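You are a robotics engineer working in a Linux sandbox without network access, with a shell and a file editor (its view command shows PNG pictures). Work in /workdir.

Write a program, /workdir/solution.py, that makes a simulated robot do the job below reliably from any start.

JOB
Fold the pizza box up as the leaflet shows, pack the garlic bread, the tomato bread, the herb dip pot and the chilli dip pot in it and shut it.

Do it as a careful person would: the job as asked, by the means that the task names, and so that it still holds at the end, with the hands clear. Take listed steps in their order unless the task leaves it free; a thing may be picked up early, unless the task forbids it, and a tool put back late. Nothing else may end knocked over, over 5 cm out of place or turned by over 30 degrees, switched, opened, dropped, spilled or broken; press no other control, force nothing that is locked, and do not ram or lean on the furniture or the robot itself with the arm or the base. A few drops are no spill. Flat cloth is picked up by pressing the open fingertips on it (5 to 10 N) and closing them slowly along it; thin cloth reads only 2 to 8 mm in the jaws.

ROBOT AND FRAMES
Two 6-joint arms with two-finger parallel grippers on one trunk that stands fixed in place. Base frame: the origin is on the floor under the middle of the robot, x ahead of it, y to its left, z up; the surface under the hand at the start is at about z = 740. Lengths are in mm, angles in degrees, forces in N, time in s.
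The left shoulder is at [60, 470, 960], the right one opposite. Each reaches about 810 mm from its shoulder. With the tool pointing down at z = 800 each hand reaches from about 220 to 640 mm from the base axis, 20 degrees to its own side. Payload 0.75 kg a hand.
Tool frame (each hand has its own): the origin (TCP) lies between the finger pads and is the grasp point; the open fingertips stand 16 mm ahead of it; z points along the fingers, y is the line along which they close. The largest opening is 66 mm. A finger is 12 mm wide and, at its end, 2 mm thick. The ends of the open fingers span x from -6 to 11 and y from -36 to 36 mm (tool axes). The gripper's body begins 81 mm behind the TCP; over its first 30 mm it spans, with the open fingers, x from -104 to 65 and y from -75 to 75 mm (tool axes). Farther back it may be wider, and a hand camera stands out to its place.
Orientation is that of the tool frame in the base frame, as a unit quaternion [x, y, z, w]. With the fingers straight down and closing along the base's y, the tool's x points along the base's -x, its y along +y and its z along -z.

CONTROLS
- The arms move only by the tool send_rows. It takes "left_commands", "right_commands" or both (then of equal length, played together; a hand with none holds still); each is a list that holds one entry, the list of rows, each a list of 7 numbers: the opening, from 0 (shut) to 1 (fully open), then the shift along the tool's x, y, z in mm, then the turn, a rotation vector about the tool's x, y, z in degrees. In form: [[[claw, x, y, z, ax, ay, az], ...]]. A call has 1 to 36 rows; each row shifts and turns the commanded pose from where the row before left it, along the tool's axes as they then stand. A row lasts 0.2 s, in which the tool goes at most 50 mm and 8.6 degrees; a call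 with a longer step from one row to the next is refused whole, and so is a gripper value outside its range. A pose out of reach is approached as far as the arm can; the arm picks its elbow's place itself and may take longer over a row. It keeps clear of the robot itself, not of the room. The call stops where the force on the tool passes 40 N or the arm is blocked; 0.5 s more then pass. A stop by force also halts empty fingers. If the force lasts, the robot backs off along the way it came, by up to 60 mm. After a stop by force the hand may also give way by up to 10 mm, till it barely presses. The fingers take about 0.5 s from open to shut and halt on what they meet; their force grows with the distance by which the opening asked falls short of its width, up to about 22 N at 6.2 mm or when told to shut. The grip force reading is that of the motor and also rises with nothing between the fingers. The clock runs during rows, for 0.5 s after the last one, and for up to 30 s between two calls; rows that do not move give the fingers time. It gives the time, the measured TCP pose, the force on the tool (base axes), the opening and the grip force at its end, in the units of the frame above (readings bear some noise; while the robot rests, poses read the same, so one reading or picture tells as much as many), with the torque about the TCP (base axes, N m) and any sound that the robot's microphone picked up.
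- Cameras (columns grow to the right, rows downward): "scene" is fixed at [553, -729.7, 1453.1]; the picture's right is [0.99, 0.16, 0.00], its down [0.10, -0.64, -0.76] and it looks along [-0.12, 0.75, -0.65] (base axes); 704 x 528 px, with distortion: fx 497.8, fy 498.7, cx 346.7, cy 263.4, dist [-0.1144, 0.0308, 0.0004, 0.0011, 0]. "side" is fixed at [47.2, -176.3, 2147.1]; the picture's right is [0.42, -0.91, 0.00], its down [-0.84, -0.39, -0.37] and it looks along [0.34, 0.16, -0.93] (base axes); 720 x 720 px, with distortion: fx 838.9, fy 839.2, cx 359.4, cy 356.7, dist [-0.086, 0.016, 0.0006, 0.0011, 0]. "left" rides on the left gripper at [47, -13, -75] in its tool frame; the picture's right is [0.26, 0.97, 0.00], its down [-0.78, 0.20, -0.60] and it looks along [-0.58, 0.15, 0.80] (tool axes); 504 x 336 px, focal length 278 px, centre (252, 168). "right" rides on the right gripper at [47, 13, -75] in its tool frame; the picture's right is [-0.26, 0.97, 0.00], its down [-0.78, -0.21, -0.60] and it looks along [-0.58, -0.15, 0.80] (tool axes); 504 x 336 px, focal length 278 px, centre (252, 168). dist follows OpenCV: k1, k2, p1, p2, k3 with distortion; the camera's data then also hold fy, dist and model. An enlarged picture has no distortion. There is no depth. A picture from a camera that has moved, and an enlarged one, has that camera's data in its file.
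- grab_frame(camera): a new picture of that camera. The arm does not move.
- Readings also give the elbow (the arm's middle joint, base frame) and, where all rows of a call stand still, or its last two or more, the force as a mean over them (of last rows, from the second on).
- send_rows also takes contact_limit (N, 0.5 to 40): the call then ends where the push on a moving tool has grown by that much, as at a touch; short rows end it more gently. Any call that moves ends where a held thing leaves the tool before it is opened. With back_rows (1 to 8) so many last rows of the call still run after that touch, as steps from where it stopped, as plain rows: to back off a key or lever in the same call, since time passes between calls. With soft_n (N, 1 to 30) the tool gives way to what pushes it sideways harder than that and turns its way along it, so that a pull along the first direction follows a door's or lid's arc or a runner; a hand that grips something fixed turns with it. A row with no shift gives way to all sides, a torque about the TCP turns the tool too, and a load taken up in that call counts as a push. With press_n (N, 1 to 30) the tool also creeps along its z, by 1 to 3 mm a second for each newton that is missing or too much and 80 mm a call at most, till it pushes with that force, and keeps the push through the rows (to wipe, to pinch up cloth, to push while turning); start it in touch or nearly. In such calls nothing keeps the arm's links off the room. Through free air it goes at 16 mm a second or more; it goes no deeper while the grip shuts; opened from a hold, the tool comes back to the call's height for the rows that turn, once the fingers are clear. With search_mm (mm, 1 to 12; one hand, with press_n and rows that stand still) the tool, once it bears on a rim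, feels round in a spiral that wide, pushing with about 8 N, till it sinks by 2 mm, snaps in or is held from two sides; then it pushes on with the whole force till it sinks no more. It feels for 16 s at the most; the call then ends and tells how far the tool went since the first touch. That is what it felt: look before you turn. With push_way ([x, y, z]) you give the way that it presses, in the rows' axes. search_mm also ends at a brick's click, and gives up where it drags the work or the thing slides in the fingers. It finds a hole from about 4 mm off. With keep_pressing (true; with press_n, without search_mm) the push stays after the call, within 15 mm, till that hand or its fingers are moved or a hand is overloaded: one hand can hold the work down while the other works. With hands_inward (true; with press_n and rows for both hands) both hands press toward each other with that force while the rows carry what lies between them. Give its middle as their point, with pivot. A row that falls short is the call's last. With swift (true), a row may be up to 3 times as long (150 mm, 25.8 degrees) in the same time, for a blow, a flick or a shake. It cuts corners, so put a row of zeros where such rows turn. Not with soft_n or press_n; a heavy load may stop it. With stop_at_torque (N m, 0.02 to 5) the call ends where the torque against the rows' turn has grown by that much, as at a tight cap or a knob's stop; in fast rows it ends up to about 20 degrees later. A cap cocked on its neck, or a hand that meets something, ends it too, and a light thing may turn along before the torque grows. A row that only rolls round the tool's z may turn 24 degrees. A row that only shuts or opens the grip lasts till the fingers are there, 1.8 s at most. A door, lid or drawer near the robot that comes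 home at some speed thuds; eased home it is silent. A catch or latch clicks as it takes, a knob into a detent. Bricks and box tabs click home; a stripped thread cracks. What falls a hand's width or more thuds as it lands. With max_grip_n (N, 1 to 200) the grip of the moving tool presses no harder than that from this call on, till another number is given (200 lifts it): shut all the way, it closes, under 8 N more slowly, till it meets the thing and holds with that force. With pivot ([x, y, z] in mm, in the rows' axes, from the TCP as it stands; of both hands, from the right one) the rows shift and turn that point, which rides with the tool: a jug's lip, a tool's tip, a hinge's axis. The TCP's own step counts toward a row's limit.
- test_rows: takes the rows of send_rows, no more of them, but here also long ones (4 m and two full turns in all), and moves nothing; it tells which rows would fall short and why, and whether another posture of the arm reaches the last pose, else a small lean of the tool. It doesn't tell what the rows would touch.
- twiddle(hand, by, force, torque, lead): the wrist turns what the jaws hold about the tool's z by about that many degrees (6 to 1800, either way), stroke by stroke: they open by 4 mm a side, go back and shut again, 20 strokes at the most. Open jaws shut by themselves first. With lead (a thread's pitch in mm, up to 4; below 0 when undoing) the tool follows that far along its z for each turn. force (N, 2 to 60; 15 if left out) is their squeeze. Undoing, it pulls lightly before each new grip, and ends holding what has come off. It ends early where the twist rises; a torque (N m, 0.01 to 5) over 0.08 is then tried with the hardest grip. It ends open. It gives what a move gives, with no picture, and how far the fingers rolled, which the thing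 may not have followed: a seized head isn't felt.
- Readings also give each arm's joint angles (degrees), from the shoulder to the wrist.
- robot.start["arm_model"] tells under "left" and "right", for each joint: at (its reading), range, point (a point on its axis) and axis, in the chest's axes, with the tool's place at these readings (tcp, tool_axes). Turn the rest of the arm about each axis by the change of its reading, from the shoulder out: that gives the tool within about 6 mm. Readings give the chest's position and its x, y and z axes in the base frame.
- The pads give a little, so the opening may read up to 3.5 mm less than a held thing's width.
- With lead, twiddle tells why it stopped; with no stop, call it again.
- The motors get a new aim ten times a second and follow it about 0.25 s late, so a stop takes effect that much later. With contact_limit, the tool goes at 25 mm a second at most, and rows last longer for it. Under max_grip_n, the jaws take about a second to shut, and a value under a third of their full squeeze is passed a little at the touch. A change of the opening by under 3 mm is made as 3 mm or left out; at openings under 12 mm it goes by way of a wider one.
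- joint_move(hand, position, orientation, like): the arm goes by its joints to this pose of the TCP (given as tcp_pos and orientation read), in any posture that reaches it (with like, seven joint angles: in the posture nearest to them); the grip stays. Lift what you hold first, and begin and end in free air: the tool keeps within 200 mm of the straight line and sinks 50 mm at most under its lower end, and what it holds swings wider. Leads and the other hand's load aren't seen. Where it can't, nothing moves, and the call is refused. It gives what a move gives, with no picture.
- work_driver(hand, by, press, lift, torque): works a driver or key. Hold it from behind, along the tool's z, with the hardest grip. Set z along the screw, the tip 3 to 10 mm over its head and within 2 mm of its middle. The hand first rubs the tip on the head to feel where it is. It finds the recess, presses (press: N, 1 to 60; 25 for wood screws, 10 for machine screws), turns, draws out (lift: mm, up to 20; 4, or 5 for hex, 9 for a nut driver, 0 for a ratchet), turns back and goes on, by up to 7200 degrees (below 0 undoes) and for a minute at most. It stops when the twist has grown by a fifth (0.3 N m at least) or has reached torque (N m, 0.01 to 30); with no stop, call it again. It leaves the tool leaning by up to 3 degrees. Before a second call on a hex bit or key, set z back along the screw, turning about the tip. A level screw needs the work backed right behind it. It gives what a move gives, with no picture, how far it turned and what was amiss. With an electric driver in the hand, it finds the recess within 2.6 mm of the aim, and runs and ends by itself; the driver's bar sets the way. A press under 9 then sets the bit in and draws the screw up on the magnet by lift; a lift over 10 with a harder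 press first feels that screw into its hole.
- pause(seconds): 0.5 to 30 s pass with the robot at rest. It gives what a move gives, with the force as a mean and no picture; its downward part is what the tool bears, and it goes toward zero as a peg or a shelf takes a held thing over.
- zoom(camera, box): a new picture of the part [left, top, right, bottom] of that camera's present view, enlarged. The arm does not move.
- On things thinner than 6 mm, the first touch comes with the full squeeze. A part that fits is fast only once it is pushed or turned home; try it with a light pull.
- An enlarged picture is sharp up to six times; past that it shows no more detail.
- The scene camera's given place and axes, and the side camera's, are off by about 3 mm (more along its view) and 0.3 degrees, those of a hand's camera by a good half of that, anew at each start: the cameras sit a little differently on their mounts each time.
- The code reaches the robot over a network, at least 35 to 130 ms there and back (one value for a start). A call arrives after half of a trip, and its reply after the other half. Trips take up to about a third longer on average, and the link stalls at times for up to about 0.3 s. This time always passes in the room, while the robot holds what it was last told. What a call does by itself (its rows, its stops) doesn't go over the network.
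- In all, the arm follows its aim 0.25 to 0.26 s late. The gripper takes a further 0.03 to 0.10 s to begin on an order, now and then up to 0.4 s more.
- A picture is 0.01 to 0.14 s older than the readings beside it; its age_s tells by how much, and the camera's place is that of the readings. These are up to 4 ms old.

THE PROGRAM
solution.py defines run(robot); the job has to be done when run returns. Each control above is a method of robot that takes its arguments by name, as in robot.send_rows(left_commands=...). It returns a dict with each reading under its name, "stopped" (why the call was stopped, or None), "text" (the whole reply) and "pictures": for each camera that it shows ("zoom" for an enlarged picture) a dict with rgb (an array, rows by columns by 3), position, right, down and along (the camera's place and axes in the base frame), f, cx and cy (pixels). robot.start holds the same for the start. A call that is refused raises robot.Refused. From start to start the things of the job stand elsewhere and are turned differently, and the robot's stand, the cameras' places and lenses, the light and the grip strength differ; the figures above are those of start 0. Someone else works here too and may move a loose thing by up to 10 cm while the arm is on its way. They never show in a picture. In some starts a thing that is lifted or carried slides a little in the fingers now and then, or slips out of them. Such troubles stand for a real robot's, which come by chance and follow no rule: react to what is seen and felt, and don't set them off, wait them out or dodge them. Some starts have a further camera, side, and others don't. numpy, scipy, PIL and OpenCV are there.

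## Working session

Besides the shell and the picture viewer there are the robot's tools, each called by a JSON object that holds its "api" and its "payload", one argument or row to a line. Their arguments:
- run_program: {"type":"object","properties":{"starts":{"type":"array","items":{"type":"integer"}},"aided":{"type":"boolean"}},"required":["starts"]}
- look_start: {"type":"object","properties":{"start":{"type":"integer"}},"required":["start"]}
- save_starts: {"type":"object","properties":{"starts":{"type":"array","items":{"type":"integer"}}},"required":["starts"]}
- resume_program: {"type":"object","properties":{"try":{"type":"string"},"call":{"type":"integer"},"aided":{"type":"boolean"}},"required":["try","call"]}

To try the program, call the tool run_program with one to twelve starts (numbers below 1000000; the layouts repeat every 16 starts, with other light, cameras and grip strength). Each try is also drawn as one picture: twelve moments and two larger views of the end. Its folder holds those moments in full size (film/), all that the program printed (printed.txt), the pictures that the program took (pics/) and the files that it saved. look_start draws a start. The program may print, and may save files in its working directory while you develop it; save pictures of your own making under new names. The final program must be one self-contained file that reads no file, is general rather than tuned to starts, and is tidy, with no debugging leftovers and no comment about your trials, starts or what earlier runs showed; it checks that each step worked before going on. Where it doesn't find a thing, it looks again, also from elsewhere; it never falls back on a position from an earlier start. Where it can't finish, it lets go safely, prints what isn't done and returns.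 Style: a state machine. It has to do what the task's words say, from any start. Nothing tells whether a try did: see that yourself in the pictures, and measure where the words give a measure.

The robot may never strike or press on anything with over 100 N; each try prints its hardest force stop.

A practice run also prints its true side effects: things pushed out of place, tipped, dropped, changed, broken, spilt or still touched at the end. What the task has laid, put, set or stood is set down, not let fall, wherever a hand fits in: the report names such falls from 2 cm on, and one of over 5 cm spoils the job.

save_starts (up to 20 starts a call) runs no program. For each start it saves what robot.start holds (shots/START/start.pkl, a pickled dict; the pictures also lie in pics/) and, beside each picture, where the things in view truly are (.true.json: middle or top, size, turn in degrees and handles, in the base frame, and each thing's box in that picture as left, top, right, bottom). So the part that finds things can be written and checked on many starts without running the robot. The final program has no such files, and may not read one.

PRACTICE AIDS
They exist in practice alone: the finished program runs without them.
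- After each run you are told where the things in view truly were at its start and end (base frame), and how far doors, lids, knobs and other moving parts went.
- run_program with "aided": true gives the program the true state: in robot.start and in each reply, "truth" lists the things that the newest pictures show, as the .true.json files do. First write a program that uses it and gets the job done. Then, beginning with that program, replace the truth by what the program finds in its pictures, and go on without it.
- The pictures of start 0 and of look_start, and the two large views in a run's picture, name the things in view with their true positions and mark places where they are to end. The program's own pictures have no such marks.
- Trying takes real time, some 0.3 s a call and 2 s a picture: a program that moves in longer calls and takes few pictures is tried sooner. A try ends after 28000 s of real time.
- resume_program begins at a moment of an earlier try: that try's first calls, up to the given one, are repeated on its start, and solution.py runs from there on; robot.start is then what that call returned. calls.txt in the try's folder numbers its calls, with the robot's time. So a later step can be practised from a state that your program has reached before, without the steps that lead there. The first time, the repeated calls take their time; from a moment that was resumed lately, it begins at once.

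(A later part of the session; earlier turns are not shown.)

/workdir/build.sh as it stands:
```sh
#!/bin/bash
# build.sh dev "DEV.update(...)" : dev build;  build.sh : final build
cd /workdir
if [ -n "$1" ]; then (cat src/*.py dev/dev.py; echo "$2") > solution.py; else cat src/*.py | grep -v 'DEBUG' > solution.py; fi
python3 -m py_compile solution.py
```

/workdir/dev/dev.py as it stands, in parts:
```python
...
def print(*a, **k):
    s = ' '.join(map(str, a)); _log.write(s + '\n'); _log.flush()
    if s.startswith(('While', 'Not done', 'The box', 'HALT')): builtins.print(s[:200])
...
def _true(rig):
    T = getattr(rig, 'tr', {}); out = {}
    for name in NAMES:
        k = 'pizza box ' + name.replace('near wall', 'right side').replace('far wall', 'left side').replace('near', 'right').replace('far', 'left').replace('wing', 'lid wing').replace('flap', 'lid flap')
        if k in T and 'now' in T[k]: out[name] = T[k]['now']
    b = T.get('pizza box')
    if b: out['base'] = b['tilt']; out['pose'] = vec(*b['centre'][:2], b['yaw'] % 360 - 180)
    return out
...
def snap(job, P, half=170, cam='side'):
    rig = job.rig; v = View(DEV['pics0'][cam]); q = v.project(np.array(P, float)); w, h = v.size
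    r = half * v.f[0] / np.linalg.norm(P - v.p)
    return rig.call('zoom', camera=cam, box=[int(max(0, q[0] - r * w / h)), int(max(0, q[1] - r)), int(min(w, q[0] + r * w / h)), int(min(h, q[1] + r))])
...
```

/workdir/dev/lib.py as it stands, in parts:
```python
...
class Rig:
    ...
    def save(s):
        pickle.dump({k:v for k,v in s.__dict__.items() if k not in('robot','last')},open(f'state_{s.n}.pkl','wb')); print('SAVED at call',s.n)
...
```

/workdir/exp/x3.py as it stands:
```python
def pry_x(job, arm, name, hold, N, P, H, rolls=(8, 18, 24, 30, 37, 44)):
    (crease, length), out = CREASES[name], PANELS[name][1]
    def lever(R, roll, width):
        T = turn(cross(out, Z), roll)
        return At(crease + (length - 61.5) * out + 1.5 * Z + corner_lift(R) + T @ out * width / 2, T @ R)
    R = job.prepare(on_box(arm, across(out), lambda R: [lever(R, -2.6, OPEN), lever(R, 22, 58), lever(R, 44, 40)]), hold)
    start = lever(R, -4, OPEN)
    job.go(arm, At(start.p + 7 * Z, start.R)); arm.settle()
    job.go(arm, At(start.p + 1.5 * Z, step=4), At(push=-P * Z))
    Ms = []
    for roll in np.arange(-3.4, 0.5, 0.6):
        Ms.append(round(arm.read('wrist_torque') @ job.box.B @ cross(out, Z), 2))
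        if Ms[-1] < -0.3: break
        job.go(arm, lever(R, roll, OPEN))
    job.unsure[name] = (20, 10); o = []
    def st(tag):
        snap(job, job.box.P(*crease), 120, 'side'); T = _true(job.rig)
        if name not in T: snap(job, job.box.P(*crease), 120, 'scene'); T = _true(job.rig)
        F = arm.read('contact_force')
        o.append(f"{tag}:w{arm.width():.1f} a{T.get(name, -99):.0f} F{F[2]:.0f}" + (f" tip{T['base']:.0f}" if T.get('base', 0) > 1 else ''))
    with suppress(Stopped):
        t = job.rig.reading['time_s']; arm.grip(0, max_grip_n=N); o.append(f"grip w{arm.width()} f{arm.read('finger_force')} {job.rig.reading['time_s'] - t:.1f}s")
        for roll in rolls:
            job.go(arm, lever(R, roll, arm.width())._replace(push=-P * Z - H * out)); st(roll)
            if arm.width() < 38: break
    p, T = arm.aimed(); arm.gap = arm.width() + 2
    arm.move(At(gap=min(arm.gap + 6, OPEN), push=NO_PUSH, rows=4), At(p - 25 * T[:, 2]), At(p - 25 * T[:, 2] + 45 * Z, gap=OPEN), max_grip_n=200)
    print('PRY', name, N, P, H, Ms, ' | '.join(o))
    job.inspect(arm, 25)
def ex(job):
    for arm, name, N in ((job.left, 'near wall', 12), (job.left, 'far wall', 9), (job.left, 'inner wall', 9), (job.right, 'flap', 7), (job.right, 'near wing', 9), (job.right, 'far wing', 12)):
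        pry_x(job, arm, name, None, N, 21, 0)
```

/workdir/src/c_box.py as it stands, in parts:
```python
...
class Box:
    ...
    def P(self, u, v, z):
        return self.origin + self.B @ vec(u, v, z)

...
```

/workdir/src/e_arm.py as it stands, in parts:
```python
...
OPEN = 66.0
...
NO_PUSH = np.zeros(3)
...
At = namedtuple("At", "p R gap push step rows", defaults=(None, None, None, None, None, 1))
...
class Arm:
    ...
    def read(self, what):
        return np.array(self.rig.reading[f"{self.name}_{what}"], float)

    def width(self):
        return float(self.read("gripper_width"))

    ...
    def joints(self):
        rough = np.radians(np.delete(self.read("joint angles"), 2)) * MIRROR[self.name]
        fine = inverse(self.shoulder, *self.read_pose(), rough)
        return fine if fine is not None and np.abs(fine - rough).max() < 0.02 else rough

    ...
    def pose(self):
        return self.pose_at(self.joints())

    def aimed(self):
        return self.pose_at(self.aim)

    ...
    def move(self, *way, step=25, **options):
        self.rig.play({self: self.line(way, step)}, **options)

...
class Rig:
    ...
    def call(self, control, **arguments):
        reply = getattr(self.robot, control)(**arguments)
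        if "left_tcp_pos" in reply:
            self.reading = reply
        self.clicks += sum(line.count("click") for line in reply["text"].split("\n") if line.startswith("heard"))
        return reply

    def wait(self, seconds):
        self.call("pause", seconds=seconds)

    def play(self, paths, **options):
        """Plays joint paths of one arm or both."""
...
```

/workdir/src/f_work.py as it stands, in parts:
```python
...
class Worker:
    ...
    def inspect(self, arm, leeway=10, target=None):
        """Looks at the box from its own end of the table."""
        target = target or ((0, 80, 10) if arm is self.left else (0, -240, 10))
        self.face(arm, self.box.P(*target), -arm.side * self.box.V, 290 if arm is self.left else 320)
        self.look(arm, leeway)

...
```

```bash
cd /workdir && grep -v "^  look.*] *$" $(ls -d runs/* | tail -1)/log.txt | sed 's/np.float64//g'
```

```text
   posture left 11 0
PRY near wall 12 21 0 [(0.94), (0.89), (0.59), (-1.01)] grip w59.1 f9.3 5.5s | 8:w58.4 a14 F27 | 18:w57.4 a26 F26 | 24:w56.7 a34 F26 | 30:w55.3 a41 F26 | 37:w53.5 a49 F26 | 44:w48.6 a54 F25
  STOP 86 stopped in row 30 (left hand): the arm was blocked (hand on something outside); the commanded pose is now the measured one
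Traceback (most recent call last):
  File "solution.py", line 2085, in run
    try: _run(robot)
         ~~~~^^^^^^^
  File "solution.py", line 1958, in run
    state = DEBUG_START(job)
  File "solution.py", line 2060, in DEBUG_START
    if 'exp' in DEV: DEV['exp'](job); raise _Halt
                     ~~~~~~~~~~^^^^^
  File "solution.py", line 2119, in ex
    pry_x(job, arm, name, None, N, 21, 0)
    ~~~~~^^^^^^^^^^^^^^^^^^^^^^^^^^^^^^^^
  File "solution.py", line 2116, in pry_x
    job.inspect(arm, 25)
    ~~~~~~~~~~~^^^^^^^^^
  File "solution.py", line 1205, in inspect
    self.face(arm, self.box.P(*target), -arm.side * self.box.V, 290 if arm is self.left else 320)
    ~~~~~~~~~^^^^^^^^^^^^^^^^^^^^^^^^^^^^^^^^^^^^^^^^^^^^^^^^^^^^^^^^^^^^^^^^^^^^^^^^^^^^^^^^^^^^
  File "solution.py", line 1200, in face
    self.swing(arm, way(self.posture_for(move), self.box)[0])
    ~~~~~~~~~~^^^^^^^^^^^^^^^^^^^^^^^^^^^^^^^^^^^^^^^^^^^^^^^
  File "solution.py", line 1094, in swing
    self.rig.play({arm: path + arm.line([At(goal.p)], start=path[-1])})
    ~~~~~~~~~~~~~^^^^^^^^^^^^^^^^^^^^^^^^^^^^^^^^^^^^^^^^^^^^^^^^^^^^^^
  File "solution.py", line 965, in play
    raise Stopped(stopped)
<run_path>.Stopped: stopped in row 30 (left hand): the arm was blocked (hand on something outside); the commanded pose is now the measured one
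```

```bash
cd /workdir && python3 - <<'EOF'
s=open('exp/x3.py').read()
s=s.replace("""    arm.move(At(gap=min(arm.gap + 6, OPEN), push=NO_PUSH, rows=4), At(p - 25 * T[:, 2]), At(p - 25 * T[:, 2] + 45 * Z, gap=OPEN), max_grip_n=200)
""","""    def pic(): snap(job, job.box.P(*crease) + 20 * Z, 70, 'side'); snap(job, job.box.P(*crease) + 20 * Z, 70, 'scene'); job.rig.call('grab_frame', camera=arm.name)
    pic()
    arm.move(At(gap=min(arm.gap + 6, OPEN), push=NO_PUSH, rows=4), max_grip_n=200); st('rel'); pic()
    arm.move(At(p - 25 * T[:, 2])); st('back'); pic()
    arm.move(At(p - 25 * T[:, 2] + 45 * Z, gap=OPEN)); st('up'); pic()
    print(*o); raise _Halt
""")
open('exp/x3b.py','w').write(s)
EOF
./build.sh dev "$(cat exp/x3b.py)
DEV.update(exp=ex, resume=('072_start3', 60))"
```

```text
(no output)
```

{"api": "resume_program", "payload": {
  "try": "072_start3",
  "call": 60,
  "aided": true
}}

```text
start 3: the program ran to its end; ended at 144 s after 42 calls; force stops 0; side effects: none; picture: runs/079_start3/film.png
truly, at the start (base frame, mm): pizza box middle [485.0, 182.0, 741.0], turned -176.0 degrees; garlic bread middle [350.0, 481.0, 750.0], turned -114.0 degrees; pizza box inside top [486.0, 181.0, 743.0], turned -176.0 degrees; tomato bread middle [637.0, 473.0, 750.0], turned -93.0 degrees; herb dip pot middle [395.0, -296.0, 751.0], turned -83.0 degrees; chilli dip pot middle [642.0, -185.0, 751.0], turned -112.0 degrees; pizza box right lid wing middle [396.0, -64.0, 741.0], turned to 0.0 degrees (shut 90.0, open 0.0); pizza box right back ear middle [378.0, 54.0, 741.0], turned to 0.0 degrees (shut 90.0, open 0.0); pizza box lid middle [502.0, -54.0, 741.0], turned to 0.0 degrees (shut 90.0, open 0.0); pizza box lid flap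 middle [509.0, -164.0, 741.0], turned to 0.0 degrees (shut 90.0, open 0.0); pizza box back wall middle [494.0, 62.0, 741.0], turned to -0.0 degrees (shut 90.0, open 0.0); pizza box right front ear middle [362.0, 296.0, 741.0], turned to -0.0 degrees (shut 90.0, open 0.0); pizza box right side middle [370.0, 174.0, 741.0], turned to 0.0 degrees (shut 90.0, open 0.0); pizza box left lid wing middle [607.0, -49.0, 741.0], turned to 0.0 degrees (shut 90.0, open 0.0); pizza box front wall middle [477.0, 303.0, 741.0], turned to -0.0 degrees (shut 90.0, open 0.0); pizza box wall top middle [475.0, 330.0, 741.0], turned to -0.0 degrees (shut 90.0, open 0.0)
truly, at the end (base frame, mm): pizza box middle [498.0, 181.0, 742.0], turned -175.0 degrees; garlic bread middle [350.0, 481.0, 750.0], turned -114.0 degrees; pizza box inside top [498.0, 179.0, 743.0], turned -175.0 degrees; tomato bread middle [637.0, 473.0, 750.0], turned -93.0 degrees; herb dip pot middle [395.0, -296.0, 751.0], turned -83.0 degrees; chilli dip pot middle [642.0, -185.0, 751.0], turned -112.0 degrees; pizza box right side middle [384.0, 172.0, 750.0], turned to 21.4 degrees (shut 90.0, open 0.0); pizza box right front ear middle [375.0, 294.0, 750.0], turned to 0.0 degrees (shut 90.0, open 0.0); pizza box front wall middle [488.0, 301.0, 742.0], turned to 0.0 degrees (shut 90.0, open 0.0); pizza box wall top middle [486.0, 329.0, 742.0], turned to -0.0 degrees (shut 90.0, open 0.0); pizza box right back ear middle [394.0, 52.0, 750.0], turned to 0.0 degrees (shut 90.0, open 0.0); pizza box inner wall middle [484.0, 356.0, 742.0], turned to -0.0 degrees (shut 90.0, open 0.0); pizza box back wall middle [507.0, 61.0, 742.0], turned to -0.0 degrees (shut 90.0, open 0.0); pizza box left side middle [613.0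, 190.0, 742.0], turned to 0.0 degrees (shut 90.0, open 0.0); pizza box left front ear middle [603.0, 312.0, 741.0], turned to 0.0 degrees (shut 90.0, open 0.0); pump barrel middle [405.0, -492.0, 794.0], turned -90.0 degrees
truly, parts that move: pizza box right lid wing turns from 90 (shut) to 0 (open) degrees: 0 at the start, 0 to 0 on the way, 0 at the end; pizza box right back ear turns from 90 (shut) to 0 (open) degrees: 0 at the start, 0 to 0 on the way, 0 at the end; pizza box lid turns from 90 (shut) to 0 (open) degrees: 0 at the start, 0 to 0 on the way, 0 at the end; pizza box lid flap turns from 90 (shut) to 0 (open) degrees: 0 at the start, 0 to 0 on the way, 0 at the end; pizza box back wall turns from 90 (shut) to 0 (open) degrees: -0 at the start, -0 to 0.3 on the way, -0 at the end; pizza box right front ear turns from 90 (shut) to 0 (open) degrees: -0 at the start, -0 to -0 on the way, 0 at the end; pizza box right side turns from 90 (shut) to 0 (open) degrees: 0 at the start, 0 to 51.1 on the way, 21.4 at the end; pizza box left lid wing turns from 90 (shut) to 0 (open) degrees: 0 at the start, 0 to 0 on the way, 0 at the end
HALT
```

```bash
cd /workdir && R=$(ls -d runs/* | tail -1); grep -v "^  look.*] *$" $R/log.txt | sed 's/np.float64//g'; cat > dev/grid.py <<'EOF'
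import sys
from PIL import Image
cols, w, h = map(int, sys.argv[1:4]); fs = sys.argv[4:]
W = Image.new('RGB', (cols * w, h * ((len(fs) + cols - 1) // cols)))
for i, f in enumerate(fs):
    im = Image.open(f).convert('RGB'); s = min(w / im.width, h / im.height); W.paste(im.resize((int(im.width * s), int(im.height * s))), (w * (i % cols), h * (i // cols)))
W.save('/tmp/a.png')
EOF
ls $R/pics/*.png | tail -16 | xargs -n1 basename | tr '\n' ' '; python3 dev/grid.py 4 400 330 $(ls $R/pics/*.png | tail -15 | sed '4d;8d;12d' | awk '{a[NR]=$0} END {for(j=1;j<=3;j++) for(i=0;i<4;i++) print a[i*3+j]}')
```

```text
   posture left 11 0
grip w58.8 f9.8 5.6s 8:w58.1 a13 F24 18:w57.0 a26 F22 24:w56.3 a33 F22 30:w54.9 a40 F22 37:w51.4 a47 F23 44:w46.9 a51 F25 rel:w55.3 a21 F-3 back:w55.3 a21 F3 up:w66.1 a21 F-3
HALT
105_zoom.png 106_zoom.png 107_zoom.png 108_left.png 111_zoom.png 112_zoom.png 113_zoom.png 114_left.png 116_zoom.png 117_zoom.png 118_zoom.png 119_left.png 121_zoom.png 122_zoom.png 123_zoom.png 124_left.png 
```

View /tmp/a.png

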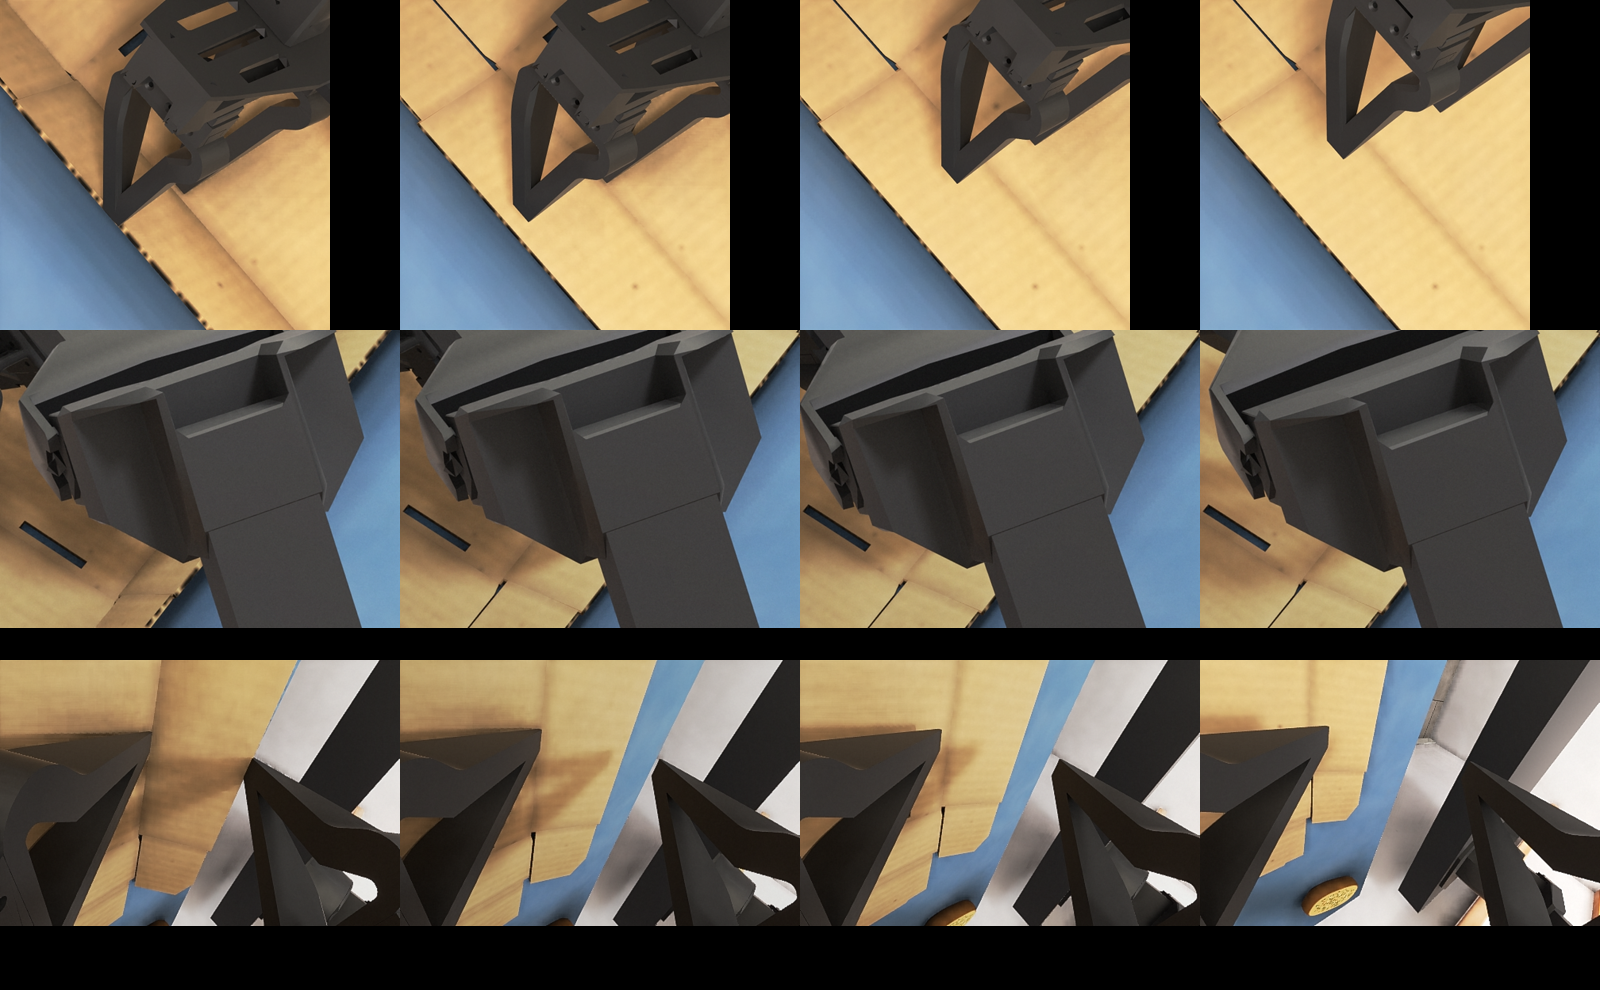

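```bash
cd /workdir && python3 - <<'EOF'
s=open('exp/x3.py').read()
s=s.replace("""    job.inspect(arm, 25)
""","""    def pic(tag):
        snap(job, job.box.P(-40, 0, 40), 220, 'side'); T = _true(job.rig)
        print(tag, T.get('pose'), T.get('base'), 'q', np.degrees(arm.joints()), 'aim', np.degrees(arm.aim), 'tip', arm.pose()[0], 'd', arm.pose()[0] - arm.aimed()[0])
    pic('released'); play = job.rig.play
    def chunks(paths, **o):
        path = paths[arm]
        for i in range(0, len(path), 5): play({arm: path[i:i + 5]}); pic(i)
    job.rig.play = chunks
    with suppress(Trouble): job.inspect(arm, 25)
    raise _Halt
""")
open('exp/x3b.py','w').write(s)
EOF
./build.sh dev "$(cat exp/x3b.py)
DEV.update(exp=ex, resume=('072_start3', 60))"
```

```text
(no output)
```

{"api": "resume_program", "payload": {
  "try": "072_start3",
  "call": 60,
  "aided": true
}}

```text
start 3: the program ran to its end; ended at 152 s after 38 calls; force stops 0; side effects: none; picture: runs/080_start3/film.png
truly, at the start (base frame, mm): pizza box middle [485.0, 182.0, 741.0], turned -176.0 degrees; garlic bread middle [350.0, 481.0, 750.0], turned -114.0 degrees; pizza box inside top [486.0, 181.0, 743.0], turned -176.0 degrees; tomato bread middle [637.0, 473.0, 750.0], turned -93.0 degrees; herb dip pot middle [395.0, -296.0, 751.0], turned -83.0 degrees; chilli dip pot middle [642.0, -185.0, 751.0], turned -112.0 degrees; pizza box right lid wing middle [396.0, -64.0, 741.0], turned to 0.0 degrees (shut 90.0, open 0.0); pizza box right back ear middle [378.0, 54.0, 741.0], turned to 0.0 degrees (shut 90.0, open 0.0); pizza box lid middle [502.0, -54.0, 741.0], turned to 0.0 degrees (shut 90.0, open 0.0); pizza box lid flap middle [509.0, -164.0, 741.0],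 turned to 0.0 degrees (shut 90.0, open 0.0); pizza box back wall middle [494.0, 62.0, 741.0], turned to -0.0 degrees (shut 90.0, open 0.0); pizza box right front ear middle [362.0, 296.0, 741.0], turned to -0.0 degrees (shut 90.0, open 0.0); pizza box right side middle [370.0, 174.0, 741.0], turned to 0.0 degrees (shut 90.0, open 0.0); pizza box left lid wing middle [607.0, -49.0, 741.0], turned to 0.0 degrees (shut 90.0, open 0.0); pizza box front wall middle [477.0, 303.0, 741.0], turned to -0.0 degrees (shut 90.0, open 0.0); pizza box wall top middle [475.0, 330.0, 741.0], turned to -0.0 degrees (shut 90.0, open 0.0)
truly, at the end (base frame, mm): pizza box middle [513.0, 184.0, 742.0], turned -176.0 degrees; garlic bread middle [350.0, 481.0, 750.0], turned -114.0 degrees; pizza box inside top [513.0, 183.0, 743.0], turned -176.0 degrees; tomato bread middle [637.0, 473.0, 750.0], turned -93.0 degrees; herb dip pot middle [395.0, -296.0, 751.0], turned -83.0 degrees; chilli dip pot middle [642.0, -185.0, 751.0], turned -112.0 degrees; pizza box inner wall middle [500.0, 359.0, 742.0], turned to -0.0 degrees (shut 90.0, open 0.0); pizza box wall top middle [502.0, 332.0, 742.0], turned to 0.0 degrees (shut 90.0, open 0.0); pizza box right front ear middle [390.0, 298.0, 750.0], turned to 0.0 degrees (shut 90.0, open 0.0); pizza box front wall middle [504.0, 305.0, 742.0], turned to 0.0 degrees (shut 90.0, open 0.0); pump barrel middle [405.0, -492.0, 794.0], turned -90.0 degrees; pump plunger middle [405.0, -438.0, 811.0], turned -90.0 degrees; pump barrel middle [405.0, -382.0, 794.0], turned -90.0 degrees; pizza box left front ear middle [619.0, 315.0, 742.0], turned to 0.0 degrees (shut 90.0, open 0.0); pizza box right side middle [400.0, 176.0, 750.0], turned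 to 20.8 degrees (shut 90.0, open 0.0); pump plunger middle [405.0, -548.0, 811.0], turned -90.0 degrees
truly, parts that move: pizza box right lid wing turns from 90 (shut) to 0 (open) degrees: 0 at the start, 0 to 0 on the way, 0 at the end; pizza box right back ear turns from 90 (shut) to 0 (open) degrees: 0 at the start, 0 to 0 on the way, 0 at the end; pizza box lid turns from 90 (shut) to 0 (open) degrees: 0 at the start, 0 to 0 on the way, 0 at the end; pizza box lid flap turns from 90 (shut) to 0 (open) degrees: 0 at the start, 0 to 0 on the way, 0 at the end; pizza box back wall turns from 90 (shut) to 0 (open) degrees: -0 at the start, -0 to 0.1 on the way, -0 at the end; pizza box right front ear turns from 90 (shut) to 0 (open) degrees: -0 at the start, -0 to 0.1 on the way, 0 at the end; pizza box right side turns from 90 (shut) to 0 (open) degrees: 0 at the start, 0 to 48.9 on the way, 20.8 at the end; pizza box left lid wing turns from 90 (shut) to 0 (open) degrees: 0 at the start, 0 to 0 on the way, 0 at the end
HALT
```

```bash
cd /workdir && R=$(ls -d runs/* | tail -1); grep -v "^  look.*] *$" $R/log.txt | sed 's/np.float64//g'; python3 dev/grid.py 4 330 330 $(ls $R/pics/*zoom.png | tail -8)
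```

```text
   posture left 11 0
PRY near wall 12 21 0 [(0.68), (0.67), (0.58), (-0.84)] grip w59.1 f9.8 5.5s | 8:w58.4 a13 F22 | 18:w57.4 a26 F22 | 24:w56.7 a33 F21 | 30:w54.6 a40 F21 | 37:w49.0 a45 F22 | 44:w44.8 a49 F25
released [513. 184.   4.] 0 q [ -27.6   54.3   56.7  -20.   108.4 -115.8] aim [ -27.9   54.2   57.1  -19.6  107.9 -116.5] tip [408.5 209.1 824.9] d [1.2 1.  1.9]
0 [513. 184.   4.] 0 q [-26.3  48.4  62.9 -16.2 102.7 -89.4] aim [-26.4  48.5  62.6 -16.4 102.7 -89.4] tip [418.1 227.1 836.7] d [-0.7  1.8  0. ]
5 [513. 184.   4.] 0 q [-24.4  41.3  69.9 -12.3  95.7 -55.6] aim [-24.4  41.6  69.6 -12.5  95.8 -55.4] tip [430.6 251.1 852.2] d [-0.5  0.5  0.8]
10 [513. 184.   4.] 0 q [-22.3  34.2  77.3  -8.5  88.5 -21.4] aim [-22.4  34.6  76.5  -8.5  89.  -21.4] tip [440.1 280.7 866.1] d [-1.2  1.5 -0.2]
15 [513. 184.   4.] 0 q [-20.2  27.3  84.1  -4.6  81.6  12.4] aim [-20.4  27.7  83.5  -4.6  82.1  12.6] tip [449.  311.1 881.4] d [-0.6  1.6  0.1]
20 [513. 184.   4.] 0 q [-18.4  20.5  90.7  -0.7  75.2  46.5] aim [-18.4  20.7  90.5  -0.6  75.3  46.6] tip [454.9 340.7 897.5] d [-0.6  0.3  0.7]
25 [513. 184.   4.] 0 q [-16.7  15.1  96.1   2.5  70.   73.9] aim [-16.8  15.2  96.1   2.5  69.8  73.8] tip [457.7 365.4 910. ] d [-0.6  1.   0.3]
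  look 98 l 0.97/214 [515.4 186.9   4.2] err [2.4 2.9 0.2] nW 21/21
HALT
```

View /tmp/a.png

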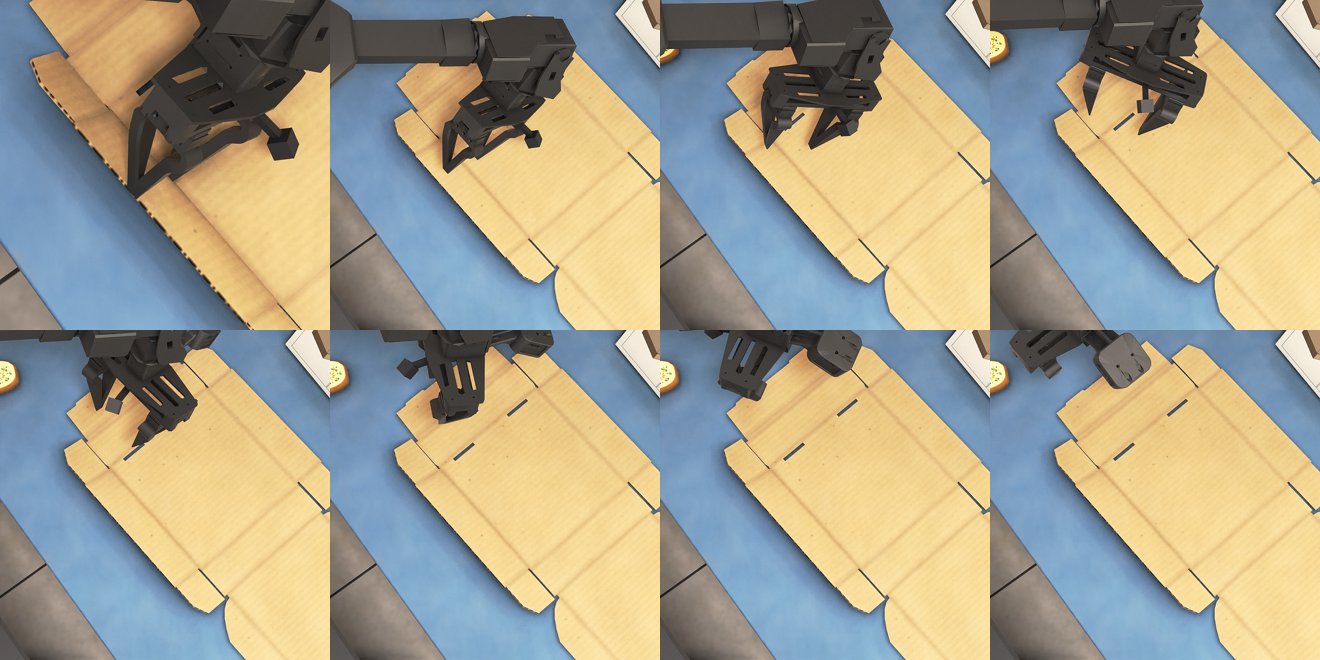

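```bash
cd /workdir && python3 - <<'EOF'
s=open('exp/x3.py').read()
a=s.index("    p, T = arm.aimed(); arm.gap"); b=s.index("    print('PRY'")
s=s[:a]+"""    p, T = arm.aimed(); arm.gap = arm.width() + 1; job.rig.wait(2); st('held')
    arm.move(At(rows=2), At(push=NO_PUSH, rows=4), At(p - 25 * T[:, 2], rows=3), At(p - 25 * T[:, 2] + 45 * Z, gap=OPEN), max_grip_n=200)
    st('up'); o.append(f"shift {_true(job.rig)['pose'] - job.box.state[:3]}")
"""+s[b:]
s=s.replace("rolls=(8, 18, 24, 30, 37, 44)","rolls=(10, 22, 32, 38, 44)").replace("if arm.width() < 38: break","if arm.width() < 51: break")
s=s[:s.index("def ex(job)")]+"""def ex(job):
    for arm, name, N, P in ((job.left, 'near wall', 9, 17), (job.left, 'far wall', 9, 21), (job.left, 'inner wall', 7, 17), (job.right, 'flap', 7, 17), (job.right, 'near wing', 9, 17), (job.right, 'far wing', 9, 21)):
        pry_x(job, arm, name, None, N, P, 0)
"""
open('exp/x3.py','w').write(s)
EOF
./build.sh dev "$(cat exp/x3.py)
DEV.update(exp=ex, resume=('072_start3', 60))"
```

```text
(no output)
```

{"api": "resume_program", "payload": {
  "try": "072_start3",
  "call": 60,
  "aided": true
}}

```text
start 3: the program ran to its end; ended at 419 s after 182 calls; force stops 1, the hardest at 40 N; side effects: none; picture: runs/081_start3/film.png
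truly, at the start (base frame, mm): pizza box middle [485.0, 182.0, 741.0], turned -176.0 degrees; garlic bread middle [350.0, 481.0, 750.0], turned -114.0 degrees; pizza box inside top [486.0, 181.0, 743.0], turned -176.0 degrees; tomato bread middle [637.0, 473.0, 750.0], turned -93.0 degrees; herb dip pot middle [395.0, -296.0, 751.0], turned -83.0 degrees; chilli dip pot middle [642.0, -185.0, 751.0], turned -112.0 degrees; pizza box right lid wing middle [396.0, -64.0, 741.0], turned to 0.0 degrees (shut 90.0, open 0.0); pizza box right back ear middle [378.0, 54.0, 741.0], turned to 0.0 degrees (shut 90.0, open 0.0); pizza box lid middle [502.0, -54.0, 741.0], turned to 0.0 degrees (shut 90.0, open 0.0); pizza box lid flap middle [509.0, -164.0, 741.0], turned to 0.0 degrees (shut 90.0, open 0.0); pizza box back wall middle [494.0, 62.0, 741.0], turned to -0.0 degrees (shut 90.0, open 0.0); pizza box right front ear middle [362.0, 296.0, 741.0], turned to -0.0 degrees (shut 90.0, open 0.0); pizza box right side middle [370.0, 174.0, 741.0], turned to 0.0 degrees (shut 90.0, open 0.0); pizza box left lid wing middle [607.0, -49.0, 741.0], turned to 0.0 degrees (shut 90.0, open 0.0); pizza box front wall middle [477.0, 303.0, 741.0], turned to -0.0 degrees (shut 90.0, open 0.0); pizza box wall top middle [475.0, 330.0, 741.0], turned to -0.0 degrees (shut 90.0, open 0.0)
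truly, at the end (base frame, mm): pizza box middle [424.0, 169.0, 742.0], turned 180.0 degrees; garlic bread middle [350.0, 481.0, 750.0], turned -114.0 degrees; pizza box inside top [424.0, 167.0, 743.0], turned 180.0 degrees; tomato bread middle [637.0, 473.0, 750.0], turned -93.0 degrees; herb dip pot middle [395.0, -296.0, 751.0], turned -83.0 degrees; chilli dip pot middle [642.0, -185.0, 751.0], turned -112.0 degrees; pizza box lid flap middle [423.0, -179.0, 742.0], turned to 0.6 degrees (shut 90.0, open 0.0); pizza box lid middle [423.0, -68.0, 741.0], turned to 0.2 degrees (shut 90.0, open 0.0); pump barrel middle [405.0, -382.0, 794.0], turned -90.0 degrees; pizza box right lid wing middle [318.0, -70.0, 742.0], turned to 0.8 degrees (shut 90.0, open 0.0); pizza box left lid wing middle [529.0, -71.0, 742.0], turned to 1.5 degrees (shut 90.0, open 0.0); pump plunger middle [405.0, -438.0, 811.0], turned -90.0 degrees; pizza box back wall middle [424.0, 48.0, 742.0], turned to -0.2 degrees (shut 90.0, open 0.0); pizza box right front ear middle [309.0, 292.0, 742.0], turned to 0.3 degrees (shut 90.0, open 0.0); pizza box right back ear middle [308.0, 49.0, 742.0], turned to 0.1 degrees (shut 90.0, open 0.0); pizza box inner wall middle [425.0, 344.0, 742.0], turned to 0.0 degrees (shut 90.0, open 0.0)
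truly, parts that move: pizza box right lid wing turns from 90 (shut) to 0 (open) degrees: 0 at the start, 0 to 0.8 on the way, 0.8 at the end; pizza box right back ear turns from 90 (shut) to 0 (open) degrees: 0 at the start, 0 to 0.2 on the way, 0.1 at the end; pizza box lid turns from 90 (shut) to 0 (open) degrees: 0 at the start, 0 to 0.3 on the way, 0.2 at the end; pizza box lid flap turns from 90 (shut) to 0 (open) degrees: 0 at the start, 0 to 0.6 on the way, 0.6 at the end; pizza box back wall turns from 90 (shut) to 0 (open) degrees: -0 at the start, -0.2 to 0.1 on the way, -0.2 at the end; pizza box right front ear turns from 90 (shut) to 0 (open) degrees: -0 at the start, -0 to 0.5 on the way, 0.3 at the end; pizza box right side turns from 90 (shut) to 0 (open) degrees: 0 at the start, 0 to 0.6 on the way, 0.5 at the end; pizza box left lid wing turns from 90 (shut) to 0 (open) degrees: 0 at the start, 0 to 1.6 on the way, 1.5 at the end
HALT
```

```bash
cd /workdir && R=$(ls -d runs/* | tail -1); grep -v "^  look.*] *$" $R/log.txt | sed 's/np.float64//g'
```

```text
   posture left 11 0
PRY near wall 9 17 0 [(0.64), (0.47), (0.4), (-0.73)] grip w60.2 f6.9 5.5s | 10:w58.1 a0 F18 | 22:w35.0 a0 F11 | held:w0.0 a0 F5 | up:w65.8 a1 F-3 | shift [-14.6  -0.7   0.9]
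  look 80 l 0.97/204 [474.9 185.9   4.5] err [ 1.9  2.9 -0.5] nW 1/1
slide [474.9 185.9   4.5] to [420. 185.   0.]
   posture right 11 5
  STOP 107 stopped (left hand): the force on the tool passed its limit at 40 N (the readings are from after the stop); the commanded pose is now the measured one
PRY far wall 9 21 0 [(0.69), (0.76), (0.71), (-0.73)] grip w62.6 f5.3 5.6s | 10:w49.0 a0 F29 | held:w29.4 a0 F4 | up:w65.8 a0 F-3 | shift [-4.6 -3.3  0.7]
  look 112 l 0.97/195 [425.4 182.    0.7] err [ 2.4  3.  -0.3] fW 0
PRY inner wall 7 17 0 [(-0.02), (-0.03), (-0.04), (-0.07), (-0.01), (-0.06), (0.01)] grip w0.0 f0.1 4.5s | 10:w0.0 a-0 F2 | held:w0.0 a-0 F1 | up:w65.8 a-0 F-3 | shift [-2.6 -3.2  0.1]
  look 136 l 0.97/197 [425.8 181.8   0.7] err [ 2.8  2.8 -0.3] IW 2/-0
slide [425.8 181.8   0.7] to [375. 140.   0.]
slide [424.4 181.3   0.7] to [375. 140.   0.]
slide [425.1 182.    0.7] to [375. 140.   0.]
   posture right 7 10
PRY flap 7 17 0 [(0.48), (0.55), (0.41), (-0.07), (-0.74)] grip w61.9 f4.8 5.5s | 10:w50.4 a0 F16 | held:w13.6 a0 F14 | up:w66.1 a0 F-3 | shift [  0.1 -11.8   0.3]
  look 182 r 0.97/215 [428.6 172.5   0.1] err [ 3.6  2.5 -0.9] flap 4/0
slide [428.6 172.5   0.1] to [395. 140.   0.]
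   posture right 9 5
PRY near wing 9 17 0 [(0.83), (0.58), (0.6), (-0.33)] grip w61.2 f9.3 5.5s | 10:w49.0 a0 F16 | held:w12.6 a0 F14 | up:w65.8 a1 F-3 | shift [-8.1 -4.  -0.2]
  look 212 r 0.97/217 [420.7 171.1  -0.4] err [ 1.7  2.1 -0.4] nWg 4/1
slide [420.7 171.1  -0.4] to [375. 155.   0.]
   posture right 6 5
PRY far wing 9 21 0 [(0.61), (0.65), (0.54), (-0.8)] grip w59.8 f6.0 5.6s | 10:w45.5 a2 F26 | held:w10.8 a2 F24 | up:w66.1 a2 F-3 | shift [ 2.7 -4.1  0.5]
  look 242 r 0.97/224 [426.1 170.8  -0.4] err [ 2.1  1.8 -0.4] fWg 1/2
HALT
```

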